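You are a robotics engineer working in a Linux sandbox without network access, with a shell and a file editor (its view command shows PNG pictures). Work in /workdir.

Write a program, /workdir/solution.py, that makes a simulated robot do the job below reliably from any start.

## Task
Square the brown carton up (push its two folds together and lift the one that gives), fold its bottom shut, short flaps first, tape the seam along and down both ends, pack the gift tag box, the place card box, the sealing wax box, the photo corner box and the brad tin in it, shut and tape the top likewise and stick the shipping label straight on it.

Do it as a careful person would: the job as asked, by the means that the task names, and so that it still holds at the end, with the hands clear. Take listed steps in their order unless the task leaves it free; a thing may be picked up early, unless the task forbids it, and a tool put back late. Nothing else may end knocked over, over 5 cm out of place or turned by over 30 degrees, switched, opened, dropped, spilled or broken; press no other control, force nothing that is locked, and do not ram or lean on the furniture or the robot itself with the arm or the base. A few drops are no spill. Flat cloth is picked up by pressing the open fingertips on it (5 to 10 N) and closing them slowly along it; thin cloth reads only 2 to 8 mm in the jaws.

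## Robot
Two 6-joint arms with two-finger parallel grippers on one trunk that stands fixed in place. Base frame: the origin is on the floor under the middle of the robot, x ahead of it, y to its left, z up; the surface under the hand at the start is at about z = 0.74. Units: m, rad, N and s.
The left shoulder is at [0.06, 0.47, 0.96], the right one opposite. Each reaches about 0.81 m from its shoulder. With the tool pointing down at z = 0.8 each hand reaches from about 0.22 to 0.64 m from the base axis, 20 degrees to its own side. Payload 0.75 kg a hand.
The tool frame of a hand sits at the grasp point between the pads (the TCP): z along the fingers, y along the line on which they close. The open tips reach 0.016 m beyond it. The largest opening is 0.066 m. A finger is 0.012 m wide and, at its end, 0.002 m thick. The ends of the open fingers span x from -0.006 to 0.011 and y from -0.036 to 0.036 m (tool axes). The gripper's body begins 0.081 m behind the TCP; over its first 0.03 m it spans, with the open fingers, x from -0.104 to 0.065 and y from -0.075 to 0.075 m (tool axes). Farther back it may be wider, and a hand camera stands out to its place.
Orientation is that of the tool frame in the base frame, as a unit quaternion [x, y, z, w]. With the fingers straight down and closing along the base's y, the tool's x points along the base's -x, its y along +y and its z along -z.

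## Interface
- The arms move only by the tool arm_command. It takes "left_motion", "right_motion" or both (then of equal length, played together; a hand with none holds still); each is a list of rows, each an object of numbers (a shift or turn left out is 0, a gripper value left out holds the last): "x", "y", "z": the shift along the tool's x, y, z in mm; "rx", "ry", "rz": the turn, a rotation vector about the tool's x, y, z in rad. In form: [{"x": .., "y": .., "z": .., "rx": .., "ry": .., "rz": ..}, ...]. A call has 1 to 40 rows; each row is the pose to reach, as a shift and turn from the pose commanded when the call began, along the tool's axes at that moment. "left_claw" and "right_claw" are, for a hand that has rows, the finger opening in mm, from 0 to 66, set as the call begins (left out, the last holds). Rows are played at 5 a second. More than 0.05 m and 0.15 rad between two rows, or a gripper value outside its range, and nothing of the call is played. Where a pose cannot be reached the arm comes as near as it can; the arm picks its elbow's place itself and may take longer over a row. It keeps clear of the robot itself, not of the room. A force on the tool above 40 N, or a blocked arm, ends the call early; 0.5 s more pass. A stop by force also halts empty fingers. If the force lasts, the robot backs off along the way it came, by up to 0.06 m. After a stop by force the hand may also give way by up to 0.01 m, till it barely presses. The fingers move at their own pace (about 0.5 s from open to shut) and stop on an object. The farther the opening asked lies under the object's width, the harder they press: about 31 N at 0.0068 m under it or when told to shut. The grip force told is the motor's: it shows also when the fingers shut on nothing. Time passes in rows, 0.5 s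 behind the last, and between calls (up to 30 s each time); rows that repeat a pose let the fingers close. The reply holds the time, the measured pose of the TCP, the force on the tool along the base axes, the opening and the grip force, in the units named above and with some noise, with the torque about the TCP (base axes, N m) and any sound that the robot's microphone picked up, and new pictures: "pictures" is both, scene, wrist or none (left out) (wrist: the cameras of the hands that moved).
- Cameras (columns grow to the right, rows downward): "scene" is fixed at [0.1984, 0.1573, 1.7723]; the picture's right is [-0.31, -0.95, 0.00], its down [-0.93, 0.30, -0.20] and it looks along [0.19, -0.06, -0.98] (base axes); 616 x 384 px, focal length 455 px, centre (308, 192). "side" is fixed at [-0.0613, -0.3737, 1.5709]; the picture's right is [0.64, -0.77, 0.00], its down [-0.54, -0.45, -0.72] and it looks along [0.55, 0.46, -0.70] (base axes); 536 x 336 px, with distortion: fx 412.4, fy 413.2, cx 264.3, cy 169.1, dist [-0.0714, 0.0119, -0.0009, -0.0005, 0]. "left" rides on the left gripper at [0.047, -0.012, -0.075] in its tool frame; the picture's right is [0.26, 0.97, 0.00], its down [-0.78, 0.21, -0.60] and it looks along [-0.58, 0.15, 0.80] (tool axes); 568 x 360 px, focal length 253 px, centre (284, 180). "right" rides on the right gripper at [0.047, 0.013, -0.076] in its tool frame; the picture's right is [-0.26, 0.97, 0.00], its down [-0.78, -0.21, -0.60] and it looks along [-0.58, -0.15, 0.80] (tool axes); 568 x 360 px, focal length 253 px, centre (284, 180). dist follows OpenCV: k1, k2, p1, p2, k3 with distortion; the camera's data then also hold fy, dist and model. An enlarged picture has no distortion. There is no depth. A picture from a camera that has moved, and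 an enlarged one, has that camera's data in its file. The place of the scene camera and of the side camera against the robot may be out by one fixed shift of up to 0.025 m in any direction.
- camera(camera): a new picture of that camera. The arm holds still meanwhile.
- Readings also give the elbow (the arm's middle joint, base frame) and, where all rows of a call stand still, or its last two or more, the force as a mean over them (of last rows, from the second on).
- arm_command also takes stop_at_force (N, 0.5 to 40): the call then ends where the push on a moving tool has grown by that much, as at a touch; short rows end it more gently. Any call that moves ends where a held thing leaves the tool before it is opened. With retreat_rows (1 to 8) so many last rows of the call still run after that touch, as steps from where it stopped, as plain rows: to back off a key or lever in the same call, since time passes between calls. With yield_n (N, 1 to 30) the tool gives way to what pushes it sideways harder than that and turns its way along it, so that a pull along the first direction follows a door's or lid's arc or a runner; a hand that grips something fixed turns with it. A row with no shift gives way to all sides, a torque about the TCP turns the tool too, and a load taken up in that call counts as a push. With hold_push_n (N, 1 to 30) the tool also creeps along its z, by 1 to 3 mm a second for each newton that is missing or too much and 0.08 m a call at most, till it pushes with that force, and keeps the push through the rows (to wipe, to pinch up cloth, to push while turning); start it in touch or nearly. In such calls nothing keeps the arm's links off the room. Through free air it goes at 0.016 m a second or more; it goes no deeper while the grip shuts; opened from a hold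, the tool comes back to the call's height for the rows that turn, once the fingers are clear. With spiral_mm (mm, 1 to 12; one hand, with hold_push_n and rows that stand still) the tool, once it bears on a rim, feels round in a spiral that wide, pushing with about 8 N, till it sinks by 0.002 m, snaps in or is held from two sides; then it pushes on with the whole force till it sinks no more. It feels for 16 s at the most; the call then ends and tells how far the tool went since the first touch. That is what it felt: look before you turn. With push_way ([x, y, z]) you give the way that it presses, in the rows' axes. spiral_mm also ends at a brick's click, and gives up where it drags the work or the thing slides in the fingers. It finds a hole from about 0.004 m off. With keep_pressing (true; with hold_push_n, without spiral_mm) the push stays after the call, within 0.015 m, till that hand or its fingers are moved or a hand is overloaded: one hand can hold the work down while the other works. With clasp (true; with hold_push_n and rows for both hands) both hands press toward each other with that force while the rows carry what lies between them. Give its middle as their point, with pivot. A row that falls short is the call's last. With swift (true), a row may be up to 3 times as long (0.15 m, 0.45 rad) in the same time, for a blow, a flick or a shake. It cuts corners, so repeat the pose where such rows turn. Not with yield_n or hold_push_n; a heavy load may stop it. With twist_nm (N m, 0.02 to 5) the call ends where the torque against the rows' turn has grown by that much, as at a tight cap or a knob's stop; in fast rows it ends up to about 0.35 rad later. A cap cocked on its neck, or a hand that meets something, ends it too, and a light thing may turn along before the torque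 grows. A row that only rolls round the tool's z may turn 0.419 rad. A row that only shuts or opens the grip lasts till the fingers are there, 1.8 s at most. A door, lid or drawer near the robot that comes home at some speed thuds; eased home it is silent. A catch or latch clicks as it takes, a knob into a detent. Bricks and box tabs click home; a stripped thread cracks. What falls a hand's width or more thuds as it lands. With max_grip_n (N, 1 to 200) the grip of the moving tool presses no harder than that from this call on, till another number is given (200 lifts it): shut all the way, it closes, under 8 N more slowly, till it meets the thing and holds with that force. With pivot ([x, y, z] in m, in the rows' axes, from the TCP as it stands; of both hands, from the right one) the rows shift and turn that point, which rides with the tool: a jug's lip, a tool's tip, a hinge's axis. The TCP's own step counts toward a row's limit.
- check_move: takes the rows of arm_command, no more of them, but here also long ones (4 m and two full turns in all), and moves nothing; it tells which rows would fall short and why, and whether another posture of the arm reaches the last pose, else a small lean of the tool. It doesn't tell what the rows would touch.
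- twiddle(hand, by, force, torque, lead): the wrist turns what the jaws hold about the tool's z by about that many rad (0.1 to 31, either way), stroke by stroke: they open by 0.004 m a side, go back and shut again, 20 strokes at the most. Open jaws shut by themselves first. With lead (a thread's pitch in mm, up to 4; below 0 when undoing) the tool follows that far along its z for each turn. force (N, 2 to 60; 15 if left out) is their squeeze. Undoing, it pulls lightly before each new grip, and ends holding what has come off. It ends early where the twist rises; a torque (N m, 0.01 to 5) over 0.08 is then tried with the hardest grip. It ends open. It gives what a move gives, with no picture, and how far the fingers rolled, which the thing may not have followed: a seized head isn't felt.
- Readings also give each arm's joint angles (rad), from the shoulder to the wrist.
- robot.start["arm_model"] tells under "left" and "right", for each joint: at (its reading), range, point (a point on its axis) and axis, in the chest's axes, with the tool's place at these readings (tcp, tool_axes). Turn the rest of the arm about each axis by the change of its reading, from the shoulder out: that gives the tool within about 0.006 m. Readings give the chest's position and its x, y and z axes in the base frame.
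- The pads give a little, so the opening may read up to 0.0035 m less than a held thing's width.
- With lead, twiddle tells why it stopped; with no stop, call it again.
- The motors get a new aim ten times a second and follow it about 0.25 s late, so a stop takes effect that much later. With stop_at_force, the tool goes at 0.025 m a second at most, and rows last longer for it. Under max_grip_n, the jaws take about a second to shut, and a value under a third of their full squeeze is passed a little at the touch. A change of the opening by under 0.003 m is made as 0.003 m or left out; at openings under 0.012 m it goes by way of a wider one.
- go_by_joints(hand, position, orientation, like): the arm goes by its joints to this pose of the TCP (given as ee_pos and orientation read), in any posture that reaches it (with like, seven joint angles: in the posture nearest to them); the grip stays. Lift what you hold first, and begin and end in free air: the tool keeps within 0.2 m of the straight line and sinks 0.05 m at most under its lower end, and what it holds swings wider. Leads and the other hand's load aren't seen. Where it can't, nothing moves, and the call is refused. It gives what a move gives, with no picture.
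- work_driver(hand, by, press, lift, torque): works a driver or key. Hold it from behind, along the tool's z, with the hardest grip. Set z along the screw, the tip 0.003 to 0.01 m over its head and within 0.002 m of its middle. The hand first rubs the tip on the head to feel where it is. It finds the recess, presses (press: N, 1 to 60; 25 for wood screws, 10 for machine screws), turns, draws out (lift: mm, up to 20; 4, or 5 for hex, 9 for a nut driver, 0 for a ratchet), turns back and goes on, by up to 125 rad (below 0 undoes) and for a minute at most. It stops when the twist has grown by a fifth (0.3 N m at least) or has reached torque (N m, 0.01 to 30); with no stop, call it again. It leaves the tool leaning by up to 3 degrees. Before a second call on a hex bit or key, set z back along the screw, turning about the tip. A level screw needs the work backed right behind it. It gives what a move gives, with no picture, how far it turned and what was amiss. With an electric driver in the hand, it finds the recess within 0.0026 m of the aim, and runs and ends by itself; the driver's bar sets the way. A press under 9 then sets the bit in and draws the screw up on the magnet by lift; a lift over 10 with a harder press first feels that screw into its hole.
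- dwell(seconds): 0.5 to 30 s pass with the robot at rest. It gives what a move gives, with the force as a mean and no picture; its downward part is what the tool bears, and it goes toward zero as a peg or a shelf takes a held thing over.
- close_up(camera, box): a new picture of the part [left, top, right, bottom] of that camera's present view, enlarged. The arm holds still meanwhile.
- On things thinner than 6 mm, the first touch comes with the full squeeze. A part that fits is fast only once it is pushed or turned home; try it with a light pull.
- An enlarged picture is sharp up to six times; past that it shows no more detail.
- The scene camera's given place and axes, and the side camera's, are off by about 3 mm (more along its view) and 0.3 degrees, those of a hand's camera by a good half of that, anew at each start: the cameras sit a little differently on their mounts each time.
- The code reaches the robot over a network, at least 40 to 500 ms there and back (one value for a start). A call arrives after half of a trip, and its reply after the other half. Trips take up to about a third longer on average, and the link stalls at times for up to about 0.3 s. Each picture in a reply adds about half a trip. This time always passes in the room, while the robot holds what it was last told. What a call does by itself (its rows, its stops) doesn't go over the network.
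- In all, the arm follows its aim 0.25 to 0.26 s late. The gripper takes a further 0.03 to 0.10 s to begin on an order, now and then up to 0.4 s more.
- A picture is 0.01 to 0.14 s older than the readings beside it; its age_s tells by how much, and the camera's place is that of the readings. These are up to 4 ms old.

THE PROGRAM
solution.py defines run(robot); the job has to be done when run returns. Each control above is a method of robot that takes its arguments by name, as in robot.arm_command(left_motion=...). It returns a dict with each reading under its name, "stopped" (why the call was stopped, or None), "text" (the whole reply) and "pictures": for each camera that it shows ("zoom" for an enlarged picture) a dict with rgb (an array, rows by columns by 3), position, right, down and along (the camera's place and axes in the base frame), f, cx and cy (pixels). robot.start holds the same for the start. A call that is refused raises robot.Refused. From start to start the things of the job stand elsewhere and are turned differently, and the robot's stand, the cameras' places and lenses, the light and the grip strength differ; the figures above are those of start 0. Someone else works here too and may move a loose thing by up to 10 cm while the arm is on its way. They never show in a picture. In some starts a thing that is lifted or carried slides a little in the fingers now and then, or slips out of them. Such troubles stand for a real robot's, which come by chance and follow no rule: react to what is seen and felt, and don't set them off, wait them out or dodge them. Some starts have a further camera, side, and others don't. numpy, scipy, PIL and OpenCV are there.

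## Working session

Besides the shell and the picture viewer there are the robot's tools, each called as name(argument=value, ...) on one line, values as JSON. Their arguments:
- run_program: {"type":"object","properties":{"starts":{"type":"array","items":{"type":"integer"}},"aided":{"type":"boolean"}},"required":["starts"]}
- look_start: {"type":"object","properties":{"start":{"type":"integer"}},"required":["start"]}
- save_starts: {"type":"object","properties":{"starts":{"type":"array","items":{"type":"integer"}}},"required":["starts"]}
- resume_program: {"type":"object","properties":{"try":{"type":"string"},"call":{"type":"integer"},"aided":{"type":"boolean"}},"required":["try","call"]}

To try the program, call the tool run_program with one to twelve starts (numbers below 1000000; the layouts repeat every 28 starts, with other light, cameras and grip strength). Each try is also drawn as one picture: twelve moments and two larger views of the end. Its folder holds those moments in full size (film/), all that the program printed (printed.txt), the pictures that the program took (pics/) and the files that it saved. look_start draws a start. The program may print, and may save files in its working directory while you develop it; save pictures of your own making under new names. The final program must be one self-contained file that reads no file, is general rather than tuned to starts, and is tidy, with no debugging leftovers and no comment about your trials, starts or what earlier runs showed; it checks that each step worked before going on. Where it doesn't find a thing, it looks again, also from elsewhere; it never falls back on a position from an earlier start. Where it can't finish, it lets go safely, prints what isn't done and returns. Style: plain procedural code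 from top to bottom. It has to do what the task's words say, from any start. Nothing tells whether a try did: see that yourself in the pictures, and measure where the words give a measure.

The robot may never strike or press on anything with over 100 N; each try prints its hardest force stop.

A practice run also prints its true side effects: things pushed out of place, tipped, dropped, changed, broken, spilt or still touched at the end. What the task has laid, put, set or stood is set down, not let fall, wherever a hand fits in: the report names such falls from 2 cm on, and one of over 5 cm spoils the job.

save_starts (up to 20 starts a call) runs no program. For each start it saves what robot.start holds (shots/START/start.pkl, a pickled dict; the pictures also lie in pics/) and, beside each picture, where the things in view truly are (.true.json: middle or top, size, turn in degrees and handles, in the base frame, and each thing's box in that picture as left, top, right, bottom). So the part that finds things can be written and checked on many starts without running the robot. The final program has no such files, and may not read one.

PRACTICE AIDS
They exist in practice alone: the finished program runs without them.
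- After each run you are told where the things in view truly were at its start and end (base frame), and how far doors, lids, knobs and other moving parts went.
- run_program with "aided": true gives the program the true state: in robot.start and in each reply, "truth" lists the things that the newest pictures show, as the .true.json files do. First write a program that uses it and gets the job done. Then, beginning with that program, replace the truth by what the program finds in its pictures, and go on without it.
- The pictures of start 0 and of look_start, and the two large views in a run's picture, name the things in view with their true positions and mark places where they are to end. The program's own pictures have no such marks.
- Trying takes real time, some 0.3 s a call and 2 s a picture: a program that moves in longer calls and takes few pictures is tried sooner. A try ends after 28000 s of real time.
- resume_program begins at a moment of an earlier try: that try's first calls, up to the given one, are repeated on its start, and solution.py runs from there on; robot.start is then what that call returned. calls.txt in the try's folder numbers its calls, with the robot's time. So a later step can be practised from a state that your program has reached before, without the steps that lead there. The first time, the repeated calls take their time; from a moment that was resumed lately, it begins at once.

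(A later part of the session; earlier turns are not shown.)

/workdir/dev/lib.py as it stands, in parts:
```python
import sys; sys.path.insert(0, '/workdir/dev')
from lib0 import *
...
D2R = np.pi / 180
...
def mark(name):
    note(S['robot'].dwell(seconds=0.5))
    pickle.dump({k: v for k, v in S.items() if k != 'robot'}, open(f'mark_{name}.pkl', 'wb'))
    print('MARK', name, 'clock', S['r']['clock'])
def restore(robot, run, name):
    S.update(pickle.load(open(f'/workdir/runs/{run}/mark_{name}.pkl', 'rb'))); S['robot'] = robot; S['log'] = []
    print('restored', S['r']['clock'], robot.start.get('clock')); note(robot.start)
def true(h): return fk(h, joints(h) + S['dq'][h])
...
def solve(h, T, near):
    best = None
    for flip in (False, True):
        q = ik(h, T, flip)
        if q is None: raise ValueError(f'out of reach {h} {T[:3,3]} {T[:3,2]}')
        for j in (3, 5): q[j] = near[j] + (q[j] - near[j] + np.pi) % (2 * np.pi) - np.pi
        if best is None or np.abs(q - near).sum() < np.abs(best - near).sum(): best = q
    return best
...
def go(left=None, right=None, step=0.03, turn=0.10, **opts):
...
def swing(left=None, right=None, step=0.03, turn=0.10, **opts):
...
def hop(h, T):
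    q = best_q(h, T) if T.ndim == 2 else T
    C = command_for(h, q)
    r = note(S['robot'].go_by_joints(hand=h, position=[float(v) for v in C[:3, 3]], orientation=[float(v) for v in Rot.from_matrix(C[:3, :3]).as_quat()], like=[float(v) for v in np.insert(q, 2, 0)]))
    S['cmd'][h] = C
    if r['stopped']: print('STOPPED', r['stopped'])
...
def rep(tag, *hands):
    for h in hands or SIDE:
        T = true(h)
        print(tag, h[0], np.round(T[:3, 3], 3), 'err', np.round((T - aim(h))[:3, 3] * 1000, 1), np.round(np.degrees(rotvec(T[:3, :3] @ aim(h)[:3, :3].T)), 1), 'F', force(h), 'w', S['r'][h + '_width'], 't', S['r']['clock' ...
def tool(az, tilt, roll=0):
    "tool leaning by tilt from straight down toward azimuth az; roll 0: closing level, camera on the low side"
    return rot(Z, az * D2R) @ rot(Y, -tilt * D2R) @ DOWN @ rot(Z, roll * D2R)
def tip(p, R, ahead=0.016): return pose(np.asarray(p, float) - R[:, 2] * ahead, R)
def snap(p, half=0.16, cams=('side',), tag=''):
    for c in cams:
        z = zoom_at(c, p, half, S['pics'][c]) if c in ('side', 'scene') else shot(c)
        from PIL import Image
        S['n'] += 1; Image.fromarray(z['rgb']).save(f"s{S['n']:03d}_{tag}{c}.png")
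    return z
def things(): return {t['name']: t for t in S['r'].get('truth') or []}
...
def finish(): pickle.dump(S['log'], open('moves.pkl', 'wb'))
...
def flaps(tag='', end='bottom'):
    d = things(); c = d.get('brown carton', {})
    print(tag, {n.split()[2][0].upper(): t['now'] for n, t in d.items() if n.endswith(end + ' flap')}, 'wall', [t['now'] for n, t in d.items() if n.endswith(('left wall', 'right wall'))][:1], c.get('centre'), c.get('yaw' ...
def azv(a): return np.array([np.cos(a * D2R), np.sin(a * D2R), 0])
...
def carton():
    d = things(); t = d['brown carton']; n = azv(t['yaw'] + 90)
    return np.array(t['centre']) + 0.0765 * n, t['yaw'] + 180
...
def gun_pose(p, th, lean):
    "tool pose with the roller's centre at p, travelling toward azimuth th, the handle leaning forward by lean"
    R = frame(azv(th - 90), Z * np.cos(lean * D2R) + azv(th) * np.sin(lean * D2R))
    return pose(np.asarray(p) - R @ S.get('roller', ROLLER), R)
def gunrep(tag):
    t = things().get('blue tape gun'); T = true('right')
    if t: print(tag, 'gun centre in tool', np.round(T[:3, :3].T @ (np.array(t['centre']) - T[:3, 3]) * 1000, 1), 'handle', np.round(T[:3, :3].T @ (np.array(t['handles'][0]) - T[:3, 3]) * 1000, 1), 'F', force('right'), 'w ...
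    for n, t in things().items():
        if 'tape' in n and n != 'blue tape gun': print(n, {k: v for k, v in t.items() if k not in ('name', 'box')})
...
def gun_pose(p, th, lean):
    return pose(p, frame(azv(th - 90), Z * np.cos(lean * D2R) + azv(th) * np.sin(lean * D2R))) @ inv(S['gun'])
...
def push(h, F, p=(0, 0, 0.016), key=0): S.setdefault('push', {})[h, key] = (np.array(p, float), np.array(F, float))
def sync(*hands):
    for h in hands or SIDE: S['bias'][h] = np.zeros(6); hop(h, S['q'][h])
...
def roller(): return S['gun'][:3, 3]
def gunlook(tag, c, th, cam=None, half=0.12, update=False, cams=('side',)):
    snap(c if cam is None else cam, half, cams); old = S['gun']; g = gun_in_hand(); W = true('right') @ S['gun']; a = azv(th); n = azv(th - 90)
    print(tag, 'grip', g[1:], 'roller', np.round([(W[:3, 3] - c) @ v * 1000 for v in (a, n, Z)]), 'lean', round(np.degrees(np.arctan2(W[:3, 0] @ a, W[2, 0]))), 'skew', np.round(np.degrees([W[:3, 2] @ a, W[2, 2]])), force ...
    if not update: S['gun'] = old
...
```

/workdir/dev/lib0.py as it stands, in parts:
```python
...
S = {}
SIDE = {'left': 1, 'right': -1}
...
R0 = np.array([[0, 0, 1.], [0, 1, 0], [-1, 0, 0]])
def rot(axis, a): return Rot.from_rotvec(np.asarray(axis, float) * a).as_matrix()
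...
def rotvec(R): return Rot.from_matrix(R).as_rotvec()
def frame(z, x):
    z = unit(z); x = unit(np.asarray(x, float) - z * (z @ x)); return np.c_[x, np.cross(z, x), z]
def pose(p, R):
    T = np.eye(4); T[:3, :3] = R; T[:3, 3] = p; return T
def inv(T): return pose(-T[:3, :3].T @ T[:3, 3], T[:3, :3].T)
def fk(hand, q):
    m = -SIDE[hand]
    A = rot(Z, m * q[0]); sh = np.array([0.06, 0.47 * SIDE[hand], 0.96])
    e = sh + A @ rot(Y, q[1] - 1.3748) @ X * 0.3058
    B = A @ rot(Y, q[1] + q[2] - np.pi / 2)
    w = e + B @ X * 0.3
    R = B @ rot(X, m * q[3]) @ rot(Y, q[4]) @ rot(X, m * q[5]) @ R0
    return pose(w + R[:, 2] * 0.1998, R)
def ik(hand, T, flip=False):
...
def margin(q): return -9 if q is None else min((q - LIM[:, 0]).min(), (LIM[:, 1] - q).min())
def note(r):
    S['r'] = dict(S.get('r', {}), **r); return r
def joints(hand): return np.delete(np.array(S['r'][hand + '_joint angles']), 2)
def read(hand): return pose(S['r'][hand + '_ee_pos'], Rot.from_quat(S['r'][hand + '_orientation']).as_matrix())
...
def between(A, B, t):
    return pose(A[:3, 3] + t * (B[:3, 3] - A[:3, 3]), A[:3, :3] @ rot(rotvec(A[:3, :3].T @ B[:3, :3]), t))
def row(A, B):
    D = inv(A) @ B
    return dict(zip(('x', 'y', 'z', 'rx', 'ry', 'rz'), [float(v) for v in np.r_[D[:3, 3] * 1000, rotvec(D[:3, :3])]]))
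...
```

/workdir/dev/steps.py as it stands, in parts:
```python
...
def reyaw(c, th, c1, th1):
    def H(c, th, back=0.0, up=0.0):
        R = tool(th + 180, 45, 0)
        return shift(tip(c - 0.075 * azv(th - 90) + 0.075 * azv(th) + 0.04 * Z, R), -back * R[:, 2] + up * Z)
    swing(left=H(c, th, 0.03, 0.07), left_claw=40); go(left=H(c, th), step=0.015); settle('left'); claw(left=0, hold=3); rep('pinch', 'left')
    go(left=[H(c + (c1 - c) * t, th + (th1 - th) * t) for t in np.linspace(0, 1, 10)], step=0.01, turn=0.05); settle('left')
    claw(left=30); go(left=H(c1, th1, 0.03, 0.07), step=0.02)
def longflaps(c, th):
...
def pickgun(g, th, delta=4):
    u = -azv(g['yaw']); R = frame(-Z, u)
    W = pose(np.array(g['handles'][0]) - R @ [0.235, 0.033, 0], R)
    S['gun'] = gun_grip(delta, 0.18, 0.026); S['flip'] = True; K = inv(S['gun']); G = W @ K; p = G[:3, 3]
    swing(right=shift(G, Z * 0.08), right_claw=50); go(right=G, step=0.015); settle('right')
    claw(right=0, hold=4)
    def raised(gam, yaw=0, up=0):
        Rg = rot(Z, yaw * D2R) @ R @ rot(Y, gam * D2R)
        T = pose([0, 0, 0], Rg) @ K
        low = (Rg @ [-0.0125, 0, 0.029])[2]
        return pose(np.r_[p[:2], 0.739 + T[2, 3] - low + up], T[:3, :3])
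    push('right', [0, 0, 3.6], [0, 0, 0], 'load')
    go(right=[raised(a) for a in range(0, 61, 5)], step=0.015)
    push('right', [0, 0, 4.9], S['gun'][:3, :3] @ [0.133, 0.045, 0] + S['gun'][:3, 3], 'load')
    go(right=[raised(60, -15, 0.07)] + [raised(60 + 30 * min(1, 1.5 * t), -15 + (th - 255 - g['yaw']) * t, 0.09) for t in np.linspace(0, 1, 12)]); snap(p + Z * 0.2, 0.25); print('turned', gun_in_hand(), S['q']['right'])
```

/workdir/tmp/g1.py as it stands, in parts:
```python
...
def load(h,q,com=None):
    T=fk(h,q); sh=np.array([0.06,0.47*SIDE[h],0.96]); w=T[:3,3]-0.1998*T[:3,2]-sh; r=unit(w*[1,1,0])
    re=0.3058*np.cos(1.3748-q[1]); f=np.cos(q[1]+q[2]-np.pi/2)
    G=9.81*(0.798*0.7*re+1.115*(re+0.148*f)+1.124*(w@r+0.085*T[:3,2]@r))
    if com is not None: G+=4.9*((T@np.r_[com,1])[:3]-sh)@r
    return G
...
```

```bash
cd /workdir; python3 - <<'E'
import json,glob
zs=set(); 
for f in glob.glob('shots/*/pics/*.true.json'):
    for t in json.load(open(f))['things']:
        if t['name'] in('order tray','shipping label','brad tin','blue tape gun'): zs.add((t['name'],t['centre'][2],tuple(t['size'])))
print(zs)
E
cat >> dev/lib.py <<'E'
def links(h,q):
    m=-SIDE[h]; A=rot(Z,m*q[0]); sh=np.array([0.06,0.47*SIDE[h],0.96]); e=sh+A@rot(Y,q[1]-1.3748)@X*0.3058
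    B=A@rot(Y,q[1]+q[2]-np.pi/2); w=e+B@X*0.3; C=B@rot(X,m*q[3]); D=C@rot(Y,q[4]); R=D@rot(X,m*q[5])@R0
    return np.array([sh,sh,e,w,w,w]),np.array([m*Z,A@Y,A@Y,m*B@X,C@Y,m*D@X]),pose(w+R[:,2]*0.1998,R)
def torq(P,A,p,F): return np.einsum('ij,ij->i',np.cross(p-P,F),A)
def loads(h,q):
    P,A,T=links(h,q)
    G=(torq(P,A,P[0]+0.7*(P[2]-P[0]),-7.8*Z)*[1,1,0,0,0,0]+torq(P,A,(P[2]+P[3])/2,-10.9*Z)*[1,1,1,0,0,0]+torq(P,A,(T@[-0.013,0,-0.115,1])[:3],-11*Z))
    L=sum((torq(P,A,(T@np.r_[p,1])[:3],-F) for (hh,_),(p,F) in S.setdefault('push',{}).items() if hh==h),np.zeros(6))
    return G,L
STIFF=np.array([110,106,150,30,60,20.])
PRIOR=np.array([[0.05,0,0.15,0],[0.2,0.1,0.5,0.068],[0.15,0.025,0.4,0.016],[0,0.2,0.2,0],[0,0.2,0.22,0],[0,0,0.25,0]])
SPREAD=np.array([[0.1,0,0.05,0],[0.2,0.06,0.1,0.015],[0.2,0.04,0.1,0.01],[0.15,0.2,0.08,0],[0.15,0.2,0.08,0],[0.2,0,0.1,0]])
def terms(h,q,way):
    G,L=loads(h,q)
    return np.c_[np.ones(6),G,-way,-way*np.abs(G+L)],L/STIFF
def command_for(h,q):
    S['play'][h]=np.clip(S['play'][h]+(q-S['q'][h])/(0.25*D2R),-1,1); S['q'][h]=q
    A,give=terms(h,q,S['play'][h])
    return fk(h,q-S['dq'][h]-(A*S.setdefault('lag',{k:PRIOR.copy() for k in SIDE})[h]).sum(1)*D2R-give+S['bias'][h])
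def learn(h,before):
    q=joints(h); A,give=terms(h,S['q'][h],S['play'][h]); e=(q-solve(h,S['cmd'][h],q)-give)/D2R
    ok=(np.abs(q-before)>0.7*D2R)&(np.abs(S['play'][h])>0.99)&(np.abs(e-(A*S['lag'][h]).sum(1))<1.5)
    if abs(q[4])<0.3: ok[[3,5]]=False
    seen=S.setdefault('seen',{k:[] for k in SIDE})[h]; seen.append((A*ok[:,None],e*ok))
    for j in range(6):
        w=0.97**np.arange(len(seen))[::-1]/0.25
        B=np.array([s[0][j] for s in seen]); y=np.array([s[1][j] for s in seen])-B@PRIOR[j]; B=B*SPREAD[j]*w[:,None]
        S['lag'][h][j]=PRIOR[j]+SPREAD[j]*np.linalg.solve(B.T@B+np.eye(4),B.T@(y*w))
def _play(qs, hold=0, **opts):
    qs = {h: list(v) + [v[-1]] * hold for h, v in qs.items()}
    total = len(next(iter(qs.values()))); before={h:joints(h) for h in qs}
    for h, v in qs.items():
        m = min(margin(q - S['dq'][h]) for q in v)
        if m < -0.02: raise ValueError(f'LIMIT {h} {m} {min(v, key=margin)}')
    rows = {h: [S['cmd'][h]] for h in qs}
    for i in range(total):
        new = {h: command_for(h, v[i]) for h, v in qs.items()}
        Ds = [inv(rows[h][-1]) @ new[h] for h in qs]
        k = int(max(max(np.linalg.norm(D[:3, 3]) / 0.048, np.linalg.norm(rotvec(D[:3, :3])) / 0.145) for D in Ds)) + 1
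        for h in qs: last = rows[h][-1]; rows[h] += [between(last, new[h], (j + 1) / k) for j in range(k)]
    for a in range(1, len(rows[h]), 40):
        Ts = {h: v[a:a + 40] for h, v in rows.items()}
        r = note(S['robot'].arm_command(**{h + '_motion': [row(S['cmd'][h], T) for T in v] for h, v in Ts.items()}, **opts))
        for h in Ts: S['cmd'][h] = Ts[h][-1]
        extra = [l[:150] for l in r['text'].split('\n') if not l.startswith(('stops so far', 'stopped in', 'clock', 'left_', 'right_', 'chest', 'left joints', 'right joints'))]
        if extra: print('TEXT', r['clock'], extra)
        if r['stopped'] or 'short by' in r['text']:
            print('STOPPED', (r['stopped'] or '')[:80]); r = dict(r, stopped=r['stopped'] or 'short')
            for h in Ts: S['q'][h] = joints(h) + S['dq'][h]; S['play'][h] *= 0; S['cmd'][h] = read(h)
            return r
    for h in qs:
        if not any(k == (h, 0) and np.any(F) for k, (p, F) in S['push'].items()): learn(h, before[h])
    return r
E
python3 - <<'E'
import re
s=open('/workdir/dev/steps.py').read()
s=s.replace("[0, 0, 3.6]","[0, 0, 3.0]").replace("[0, 0, 4.9]","[0, 0, 4.2]")
s+='''
def hold(c, th, s, z): return tip(c + s * azv(th) + z * Z, tool(th + 180, 45, 0))
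def taping_q(T): return ik('right', T, True)
'''
open('/workdir/dev/steps.py','w').write(s)
E
cat > solution.py <<'E'
import sys; sys.path.insert(0, '/workdir/dev')
from steps import *
def run(robot):
    restore(robot, '062_start5', 'long')
    g = things()['blue tape gun'] if 'blue tape gun' in things() else None
    snap([0.45, -0.1, 0.85], 0.3); g = things()['blue tape gun']
    c, th = carton(); c[2] = 0.9135
    swing(left=hold(c, th, 0.04, 0.09), left_claw=66); go(left=hold(c, th, 0.04, 0.04)); push('left', [0, 0, -1]); go(left=hold(c, th, 0.04, 0.002), step=0.01); push('left', [0, 0, -10]); go(left=hold(c, th, 0.04, 0.002), hold=2)
    c1 = np.array([0.385, -0.035, 0.9135])
    go(left=hold(c1, th, 0.04, 0.002), step=0.01); snap(c, 0.2); print('dragged', carton()); flaps(); rep('', 'left')
    pickgun(g, th, 0)
    c, th = carton(); c[2] = 0.9135; a = azv(th); c -= 0.003 * a; cam = c - 0.12 * a - 0.02 * Z
    G = lambda s, z, lean: gun_pose(c + s * a + z * Z, th, lean)
    go(right=G(-0.19, 0.06, 0)); print(S['q']['right'])
    hop('right', taping_q(G(-0.18, 0.02, -15))); print(S['q']['right']); L = -58
    go(right=G(-0.15, -0.03, L)); gunlook('near', c, th, cam, update=True); flaps()
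    go(right=G(-0.145, -0.075, L)); go(right=G(-0.135, -0.062, L), step=0.005); gunlook('near', c, th, cam); print(S['lag']['right'], loads('right', S['q']['right']))
    mark('held')
    for i, f in enumerate((3, 4, 5, 5, 5, 5)):
        push('right', f * a, roller()); go(right=G(-0.126, -0.058 + 0.01 * i, L), step=0.004); gunlook(f, c, th, cam, 0.08)
    mark('wall')
    finish()
E
```

```text
{('brad tin', 0.756, (0.046, 0.046, 0.022)), ('blue tape gun', 0.769, (0.307, 0.125, 0.058)), ('shipping label', 0.815, (0.076, 0.114, 0.0)), ('order tray', 0.745, (0.2, 0.29, 0.011))}
```

resume_program(try="062_start5", call=92, aided=true)

```text
start 5: the program crashed; ended at 217 s after 17 calls; force stops 0; side effects: order carton back bottom is still touched; order carton front bottom is still touched; order tape gun is still touched; picture: runs/067_start5/film.png
truly, at the start (base frame, m): brown carton middle [0.43, 0.09, 0.742], turned -90.0 degrees; gift tag box middle [0.52, 0.39, 0.759], turned -93.0 degrees; brown carton inside top [0.388, 0.09, 0.818], turned -90.0 degrees; place card box middle [0.52, 0.3, 0.76], turned -87.0 degrees; sealing wax box middle [0.385, 0.39, 0.757], turned -87.0 degrees; photo corner box middle [0.41, 0.3, 0.758], turned -93.0 degrees; brad tin middle [0.33, 0.3, 0.756], turned -90.0 degrees; shipping label middle [0.414, -0.425, 0.815], turned -90.0 degrees; brown carton back bottom flap middle [0.344, -0.06, 0.751], turned to 0.0 degrees (shut 90.0, open 0.0); brown carton back wall middle [0.43, -0.06, 0.751], turned to 178.0 degrees (shut 90.0, open 0.0); order tray middle [0.435, 0.345, 0.745], turned -90.0 degrees; brown carton front bottom flap middle [0.344, 0.09, 0.742], turned to 0.0 degrees (shut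 90.0, open 0.0); brown carton back top flap middle [0.517, -0.06, 0.751], turned to 0.0 degrees (shut 90.0, open 0.0); brown carton left bottom flap middle [0.348, 0.125, 0.748], turned to 0.0 degrees (shut 90.0, open 0.0); brown carton left wall middle [0.43, 0.125, 0.748], turned to 2.0 degrees (shut 90.0, open 0.0); blue tape gun middle [0.446, -0.265, 0.769], turned 0.0 degrees
truly, at the end (base frame, m): brown carton middle [0.352, -0.084, 0.86], turned -40.0 degrees; gift tag box middle [0.52, 0.39, 0.759], turned -93.0 degrees; brown carton inside top [0.4, -0.026, 0.904], turned -40.0 degrees; place card box middle [0.52, 0.3, 0.76], turned -87.0 degrees; sealing wax box middle [0.385, 0.39, 0.757], turned -87.0 degrees; photo corner box middle [0.41, 0.3, 0.758], turned -93.0 degrees; brad tin middle [0.33, 0.3, 0.756], turned -90.0 degrees; shipping label middle [0.414, -0.425, 0.815], turned -90.0 degrees; brown carton left bottom flap middle [0.344, 0.02, 0.902], turned to 95.5 degrees (shut 90.0, open 0.0); brown carton back bottom flap middle [0.427, 0.002, 0.911], turned to 90.5 degrees (shut 90.0, open 0.0); blue tape gun middle [0.587, -0.181, 1.119], turned 64.0 degrees; brown carton front bottom flap middle [0.375, -0.056, 0.909], turned to 90.6 degrees (shut 90.0, open 0.0); brown carton left wall middle [0.316, 0.046, 0.862], turned to 88.8 degrees (shut 90.0, open 0.0); brown carton back wall middle [0.452, 0.033, 0.864], turned to 91.2 degrees (shut 90.0, open 0.0); brown carton right bottom flap middle [0.459, -0.073, 0.903], turned to 94.1 degrees (shut 90.0, open 0.0); brown carton left top flap middle [0.318, 0.047, 0.779], turned to 1.2 degrees (shut 90.0, open 0.0)
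truly, parts that move: brown carton back bottom flap turns from 90 (shut) to 0 (open) degrees: 0 at the start, 0 to 90.5 on the way, 90.5 at the end; brown carton back wall turns from 90 (shut) to 0 (open) degrees: 178 at the start, 90.6 to 178 on the way, 91.2 at the end; brown carton front bottom flap turns from 90 (shut) to 0 (open) degrees: 0 at the start, -0.1 to 90.6 on the way, 90.6 at the end; brown carton back top flap turns from 90 (shut) to 0 (open) degrees: 0 at the start, 0 to 0.5 on the way, 0.5 at the end; brown carton left bottom flap turns from 90 (shut) to 0 (open) degrees: 0 at the start, 0 to 95.7 on the way, 95.5 at the end; brown carton left wall turns from 90 (shut) to 0 (open) degrees: 2 at the start, 2 to 89.4 on the way, 88.8 at the end; brown carton right bottom flap turns from 90 (shut) to 0 (open) degrees: 94.1 at the start, 94.1 to 94.1 on the way, 94.1 at the end; brown carton left top flap turns from 90 (shut) to 0 (open) degrees: -0 at the start, -0 to 1.9 on the way, 1.2 at the end
restored 179.5 179.5
dragged (array([ 0.4012, -0.0244,  0.86  ]), 140.0)
 {'L': 95.5, 'B': 90.5, 'F': 90.6, 'R': 94.1} wall [88.8] [0.352, -0.083, 0.86] -40.0 89 189.9
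 l [0.358 0.007 0.929] err [13.1 10.1  1.9] [ 1.  -0.8  0.8] F [ 2.2 14.7 21.3] w 0.0659 t 189.9
turned (array([178.,  28.,   9.]), 3.9, -0.3) [ 0.2598 -0.0195  2.5151  2.4012  1.0629 -2.7234]
[ 0.3757  0.22    1.6026  1.8808  0.5234 -1.957 ]
Traceback (most recent call last):
  File "solution.py", line 15, in run
    hop('right', taping_q(G(-0.18, 0.02, -15))); print(S['q']['right']); L = -58
    ~~~^^^^^^^^^^^^^^^^^^^^^^^^^^^^^^^^^^^^^^^^
  File "/workdir/dev/lib.py", line 96, in hop
    r = note(S['robot'].go_by_joints(hand=h, position=[float(v) for v in C[:3, 3]], orientation=[float(v) for v in Rot.from_matrix(C[:3, :3]).as_quat()], like=[float(v) for v in np.insert(q, 2, 0)]))
             ~~~~~~~~~~~~~~~~~~~~~~~^^^^^^^^^^^^^^^^^^^^^^^^^^^^^^^^^^^^^^^^^^^^^^^^^^^^^^^^^^^^^^^^^^^^^^^^^^^^^^^^^^^^^^^^^^^^^^^^^^^^^^^^^^^^^^^^^^^^^^^^^^^^^^^^^^^^^^^^^^^^^^^^^^^^^^^^^^^^^^^^^^
Refused: it found no way there; nothing moved
```

```bash
cd /workdir
cat >> dev/steps.py <<'E'
def swap(to):
    q = ik('right', pose(np.array([0.06, -0.47, 1.21]) + 0.42 * azv(22) + 0.1998 * azv(48), frame(azv(48), -Z)))
    q[3:] = 1.57, 0.45, -1.57
    for s in (1, -1) if to < 0 else (-1, 1): swing(right=q * [1, 1, 1, 1, s, 1])
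E
cat > solution.py <<'E'
import sys; sys.path.insert(0, '/workdir/dev')
from steps import *
def run(robot):
    restore(robot, '036_start5', 'yawed'); sync()
    c, th = carton(); c[2] = 0.913
    reyaw(c, th, np.array([0.38, -0.035, 0.913]), 139); snap(c, 0.2); print('reyaw', c, th, carton())
    c, th = carton(); c[2] = 0.913
    longflaps(c, th)
    swing(left=pose([0.35, 0.3, 1.05], DOWN), right=pose([0.33, -0.3, 1.0], DOWN))
    snap([0.45, -0.1, 0.85], 0.3); g = things()['blue tape gun']; print('long', carton())
    mark('long')
    c, th = carton(); c[2] = 0.9135
    swing(left=hold(c, th, 0.04, 0.09), left_claw=66); go(left=hold(c, th, 0.04, 0.04)); push('left', [0, 0, -1]); go(left=hold(c, th, 0.04, 0.002), step=0.01); push('left', [0, 0, -10]); go(left=hold(c, th, 0.04, 0.002), hold=2)
    pickgun(g, th, 0)
    c, th = carton(); c[2] = 0.9135; a = azv(th); c -= 0.003 * a; cam = c - 0.12 * a - 0.02 * Z
    G = lambda s, z, lean: gun_pose(c + s * a + z * Z, th, lean)
    swap(-1); print(joints('right'))
    swing(right=taping_q(G(-0.18, 0.02, -15))); print(S['q']['right']); L = -58
    go(right=G(-0.15, -0.03, L)); gunlook('near', c, th, cam, update=True); flaps()
    go(right=G(-0.145, -0.075, L)); go(right=G(-0.135, -0.062, L), step=0.005); gunlook('near', c, th, cam); print(S['lag']['right'], loads('right', S['q']['right']))
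    mark('held')
    for i, f in enumerate((3, 4, 5, 5, 5, 5)):
        push('right', f * a, roller()); go(right=G(-0.126, -0.058 + 0.01 * i, L), step=0.004); gunlook(f, c, th, cam, 0.08)
    mark('wall')
    finish()
E
```

```text
(no output)
```

resume_program(try="036_start5", call=75, aided=true)

```text
start 5: the program ran to its end; ended at 243 s after 52 calls; force stops 0; side effects: order carton back bottom is still touched; order carton front bottom is still touched; order tape gun is still touched; picture: runs/068_start5/film.png
truly, at the start (base frame, m): brown carton middle [0.43, 0.09, 0.742], turned -90.0 degrees; gift tag box middle [0.52, 0.39, 0.759], turned -93.0 degrees; brown carton inside top [0.388, 0.09, 0.818], turned -90.0 degrees; place card box middle [0.52, 0.3, 0.76], turned -87.0 degrees; sealing wax box middle [0.385, 0.39, 0.757], turned -87.0 degrees; photo corner box middle [0.41, 0.3, 0.758], turned -93.0 degrees; brad tin middle [0.33, 0.3, 0.756], turned -90.0 degrees; shipping label middle [0.414, -0.425, 0.815], turned -90.0 degrees; brown carton back bottom flap middle [0.344, -0.06, 0.751], turned to 0.0 degrees (shut 90.0, open 0.0); brown carton back wall middle [0.43, -0.06, 0.751], turned to 178.0 degrees (shut 90.0, open 0.0); order tray middle [0.435, 0.345, 0.745], turned -90.0 degrees; brown carton front bottom flap middle [0.344, 0.09, 0.742], turned to 0.0 degrees (shut 90.0, open 0.0); brown carton back top flap middle [0.517, -0.06, 0.751], turned to 0.0 degrees (shut 90.0, open 0.0); brown carton left bottom flap middle [0.348, 0.125, 0.748], turned to 0.0 degrees (shut 90.0, open 0.0); brown carton left wall middle [0.43, 0.125, 0.748], turned to 2.0 degrees (shut 90.0, open 0.0); blue tape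 gun middle [0.446, -0.265, 0.769], turned 0.0 degrees
truly, at the end (base frame, m): brown carton middle [0.345, -0.083, 0.864], turned -41.0 degrees; gift tag box middle [0.52, 0.39, 0.759], turned -93.0 degrees; brown carton inside top [0.396, -0.026, 0.906], turned -41.0 degrees; place card box middle [0.52, 0.3, 0.76], turned -87.0 degrees; sealing wax box middle [0.385, 0.39, 0.757], turned -87.0 degrees; photo corner box middle [0.41, 0.3, 0.758], turned -93.0 degrees; brad tin middle [0.33, 0.3, 0.756], turned -90.0 degrees; shipping label middle [0.414, -0.425, 0.815], turned -90.0 degrees; brown carton left bottom flap middle [0.342, 0.02, 0.904], turned to 95.5 degrees (shut 90.0, open 0.0); brown carton front bottom flap middle [0.37, -0.055, 0.912], turned to 90.5 degrees (shut 90.0, open 0.0); brown carton back bottom flap middle [0.426, -0.001, 0.912], turned to 90.4 degrees (shut 90.0, open 0.0); blue tape gun middle [0.601, -0.203, 0.93], turned 141.0 degrees; brown carton left wall middle [0.314, 0.046, 0.864], turned to 87.4 degrees (shut 90.0, open 0.0); brown carton back wall middle [0.451, 0.028, 0.864], turned to 92.6 degrees (shut 90.0, open 0.0); brown carton right bottom flap middle [0.455, -0.075, 0.906], turned to 94.0 degrees (shut 90.0, open 0.0); brown carton left top flap middle [0.314, 0.046, 0.781], turned to -0.0 degrees (shut 90.0, open 0.0)
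truly, parts that move: brown carton back bottom flap turns from 90 (shut) to 0 (open) degrees: 0 at the start, 0 to 90.4 on the way, 90.4 at the end; brown carton back wall turns from 90 (shut) to 0 (open) degrees: 178 at the start, 90.6 to 178 on the way, 92.6 at the end; brown carton front bottom flap turns from 90 (shut) to 0 (open) degrees: 0 at the start, -0.5 to 90.5 on the way, 90.5 at the end; brown carton back top flap turns from 90 (shut) to 0 (open) degrees: 0 at the start, 0 to 0.5 on the way, 0.5 at the end; brown carton left bottom flap turns from 90 (shut) to 0 (open) degrees: 0 at the start, 0 to 95.7 on the way, 95.5 at the end; brown carton left wall turns from 90 (shut) to 0 (open) degrees: 2 at the start, 2 to 89.4 on the way, 87.4 at the end; brown carton right bottom flap turns from 90 (shut) to 0 (open) degrees: 94.1 at the start, 94 to 94.1 on the way, 94 at the end; brown carton left top flap turns from 90 (shut) to 0 (open) degrees: -0 at the start, -0 to -0 on the way, -0 at the end
restored 137.3 137.3
pinch l [0.346 0.107 0.963] err [-0.6  0.8 -1.6] [ 0.3  0.2 -0.1] F [0.7 1.5 5. ] w 0.0024 t 148.4
reyaw [0.4245 0.0227 0.913 ] 92.0 (array([ 0.3912, -0.0323,  0.864 ]), 139.0)
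long (array([ 0.3952, -0.0273,  0.864 ]), 139.0)
MARK long clock 180.3
turned (array([178.,  28.,  10.]), 4.2, -0.4) [ 0.2845 -0.0301  2.5288  2.4656  1.042  -2.7571]
[ 0.372  0.223  1.433  1.606 -0.466 -1.522]
[ 0.2995  0.302   1.6684 -1.123  -0.6461  1.2536]
near grip (4.1, 0.0) roller [-156.    1.  -25.] lean -59 skew [-1.  0.] [-11.5  -1.5   1.1] [ 0.3952 -0.0253] 139.0
 {'L': 95.5, 'F': 90.4, 'B': 90.4, 'R': 94.0} wall [87.4] [0.345, -0.083, 0.864] -41.0 90 224.7
near grip (4.1, -0.4) roller [-139.    3.  -61.] lean -57 skew [-0.  1.] [ 14.2   2.  -13.6] [ 0.3952 -0.0253] 139.0
[[ 0.0207  0.      0.1509  0.    ]
 [ 0.2175  0.0714  0.5439  0.074 ]
 [ 0.1756  0.0114  0.3578  0.013 ]
 [ 0.1    -0.0201  0.2812  0.    ]
 [-0.011   0.0401  0.2333  0.    ]
 [-0.0899  0.      0.3371  0.    ]] (array([ 0.    , 10.9126,  4.1991, -0.3598,  0.7834,  0.1212]), array([ 0.    ,  2.4078,  1.3772, -0.4317,  0.6677, -0.1407]))
MARK held clock 229.9
3 grip (4.1, -1.2) roller [-127.    1.  -64.] lean -56 skew [0. 0.] [ 16.3   0.3 -13.5] [ 0.3952 -0.0253] 139.0
4 grip (4.2, -2.7) roller [-127.    1.  -62.] lean -54 skew [0. 0.] [ 15.8  -1.7 -13.9] [ 0.3952 -0.0253] 139.0
5 grip (4.0, -5.5) roller [-127.   -1.  -62.] lean -52 skew [ 1. -0.] [ 14.9  -2.1 -14.5] [ 0.3952 -0.0253] 139.0
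5 grip (4.4, -6.2) roller [-127.   -0.  -53.] lean -51 skew [1. 0.] [ 13.4  -1.8 -13.2] [ 0.3952 -0.0253] 139.0
TEXT 238.8 ['heard: rip']
5 grip (4.5, -6.3) roller [-127.    0.  -44.] lean -51 skew [1. 0.] [ 10.3  -2.3 -13.2] [ 0.3952 -0.0253] 139.0
TEXT 240.8 ['heard: rip']
5 grip (3.9, -6.5) roller [-127.   -2.  -35.] lean -51 skew [ 1. -1.] [  3.3  -3.5 -14.1] [ 0.3952 -0.0253] 139.0
MARK wall clock 242.6
```

```bash
cd /workdir; ls dev tmp; wc -l dev/*.py; cat solution.py
```

```text
dev:
__pycache__
e1.py
e2.py
grid.py
lib.py
lib0.py
mont.py
steps.py
vis.py

tmp:
005_start13.fit
005_start5.fit
a.png
b.png
f1.py
f2.py
f3.py
f4.py
g1.py
hull.pkl
m.png
m0.png
m12.png
m18.png
m6.png
t1.py
t2.py
t3.py
t4.py
t5.py
t6.py
t7.py
t8.py
tab.py
tab2.py
z0.png
z5.png
   27 dev/e1.py
   27 dev/e2.py
   48 dev/grid.py
  274 dev/lib.py
   93 dev/lib0.py
   12 dev/mont.py
   40 dev/steps.py
   24 dev/vis.py
  545 total
import sys; sys.path.insert(0, '/workdir/dev')
from steps import *
def run(robot):
    restore(robot, '036_start5', 'yawed'); sync()
    c, th = carton(); c[2] = 0.913
    reyaw(c, th, np.array([0.38, -0.035, 0.913]), 139); snap(c, 0.2); print('reyaw', c, th, carton())
    c, th = carton(); c[2] = 0.913
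    longflaps(c, th)
    swing(left=pose([0.35, 0.3, 1.05], DOWN), right=pose([0.33, -0.3, 1.0], DOWN))
    snap([0.45, -0.1, 0.85], 0.3); g = things()['blue tape gun']; print('long', carton())
    mark('long')
    c, th = carton(); c[2] = 0.9135
    swing(left=hold(c, th, 0.04, 0.09), left_claw=66); go(left=hold(c, th, 0.04, 0.04)); push('left', [0, 0, -1]); go(left=hold(c, th, 0.04, 0.002), step=0.01); push('left', [0, 0, -10]); go(left=hold(c, th, 0.04, 0.002), hold=2)
    pickgun(g, th, 0)
    c, th = carton(); c[2] = 0.9135; a = azv(th); c -= 0.003 * a; cam = c - 0.12 * a - 0.02 * Z
    G = lambda s, z, lean: gun_pose(c + s * a + z * Z, th, lean)
    swap(-1); print(joints('right'))
    swing(right=taping_q(G(-0.18, 0.02, -15))); print(S['q']['right']); L = -58
    go(right=G(-0.15, -0.03, L)); gunlook('near', c, th, cam, update=True); flaps()
    go(right=G(-0.145, -0.075, L)); go(right=G(-0.135, -0.062, L), step=0.005); gunlook('near', c, th, cam); print(S['lag']['right'], loads('right', S['q']['right']))
    mark('held')
    for i, f in enumerate((3, 4, 5, 5, 5, 5)):
        push('right', f * a, roller()); go(right=G(-0.126, -0.058 + 0.01 * i, L), step=0.004); gunlook(f, c, th, cam, 0.08)
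    mark('wall')
    finish()
```

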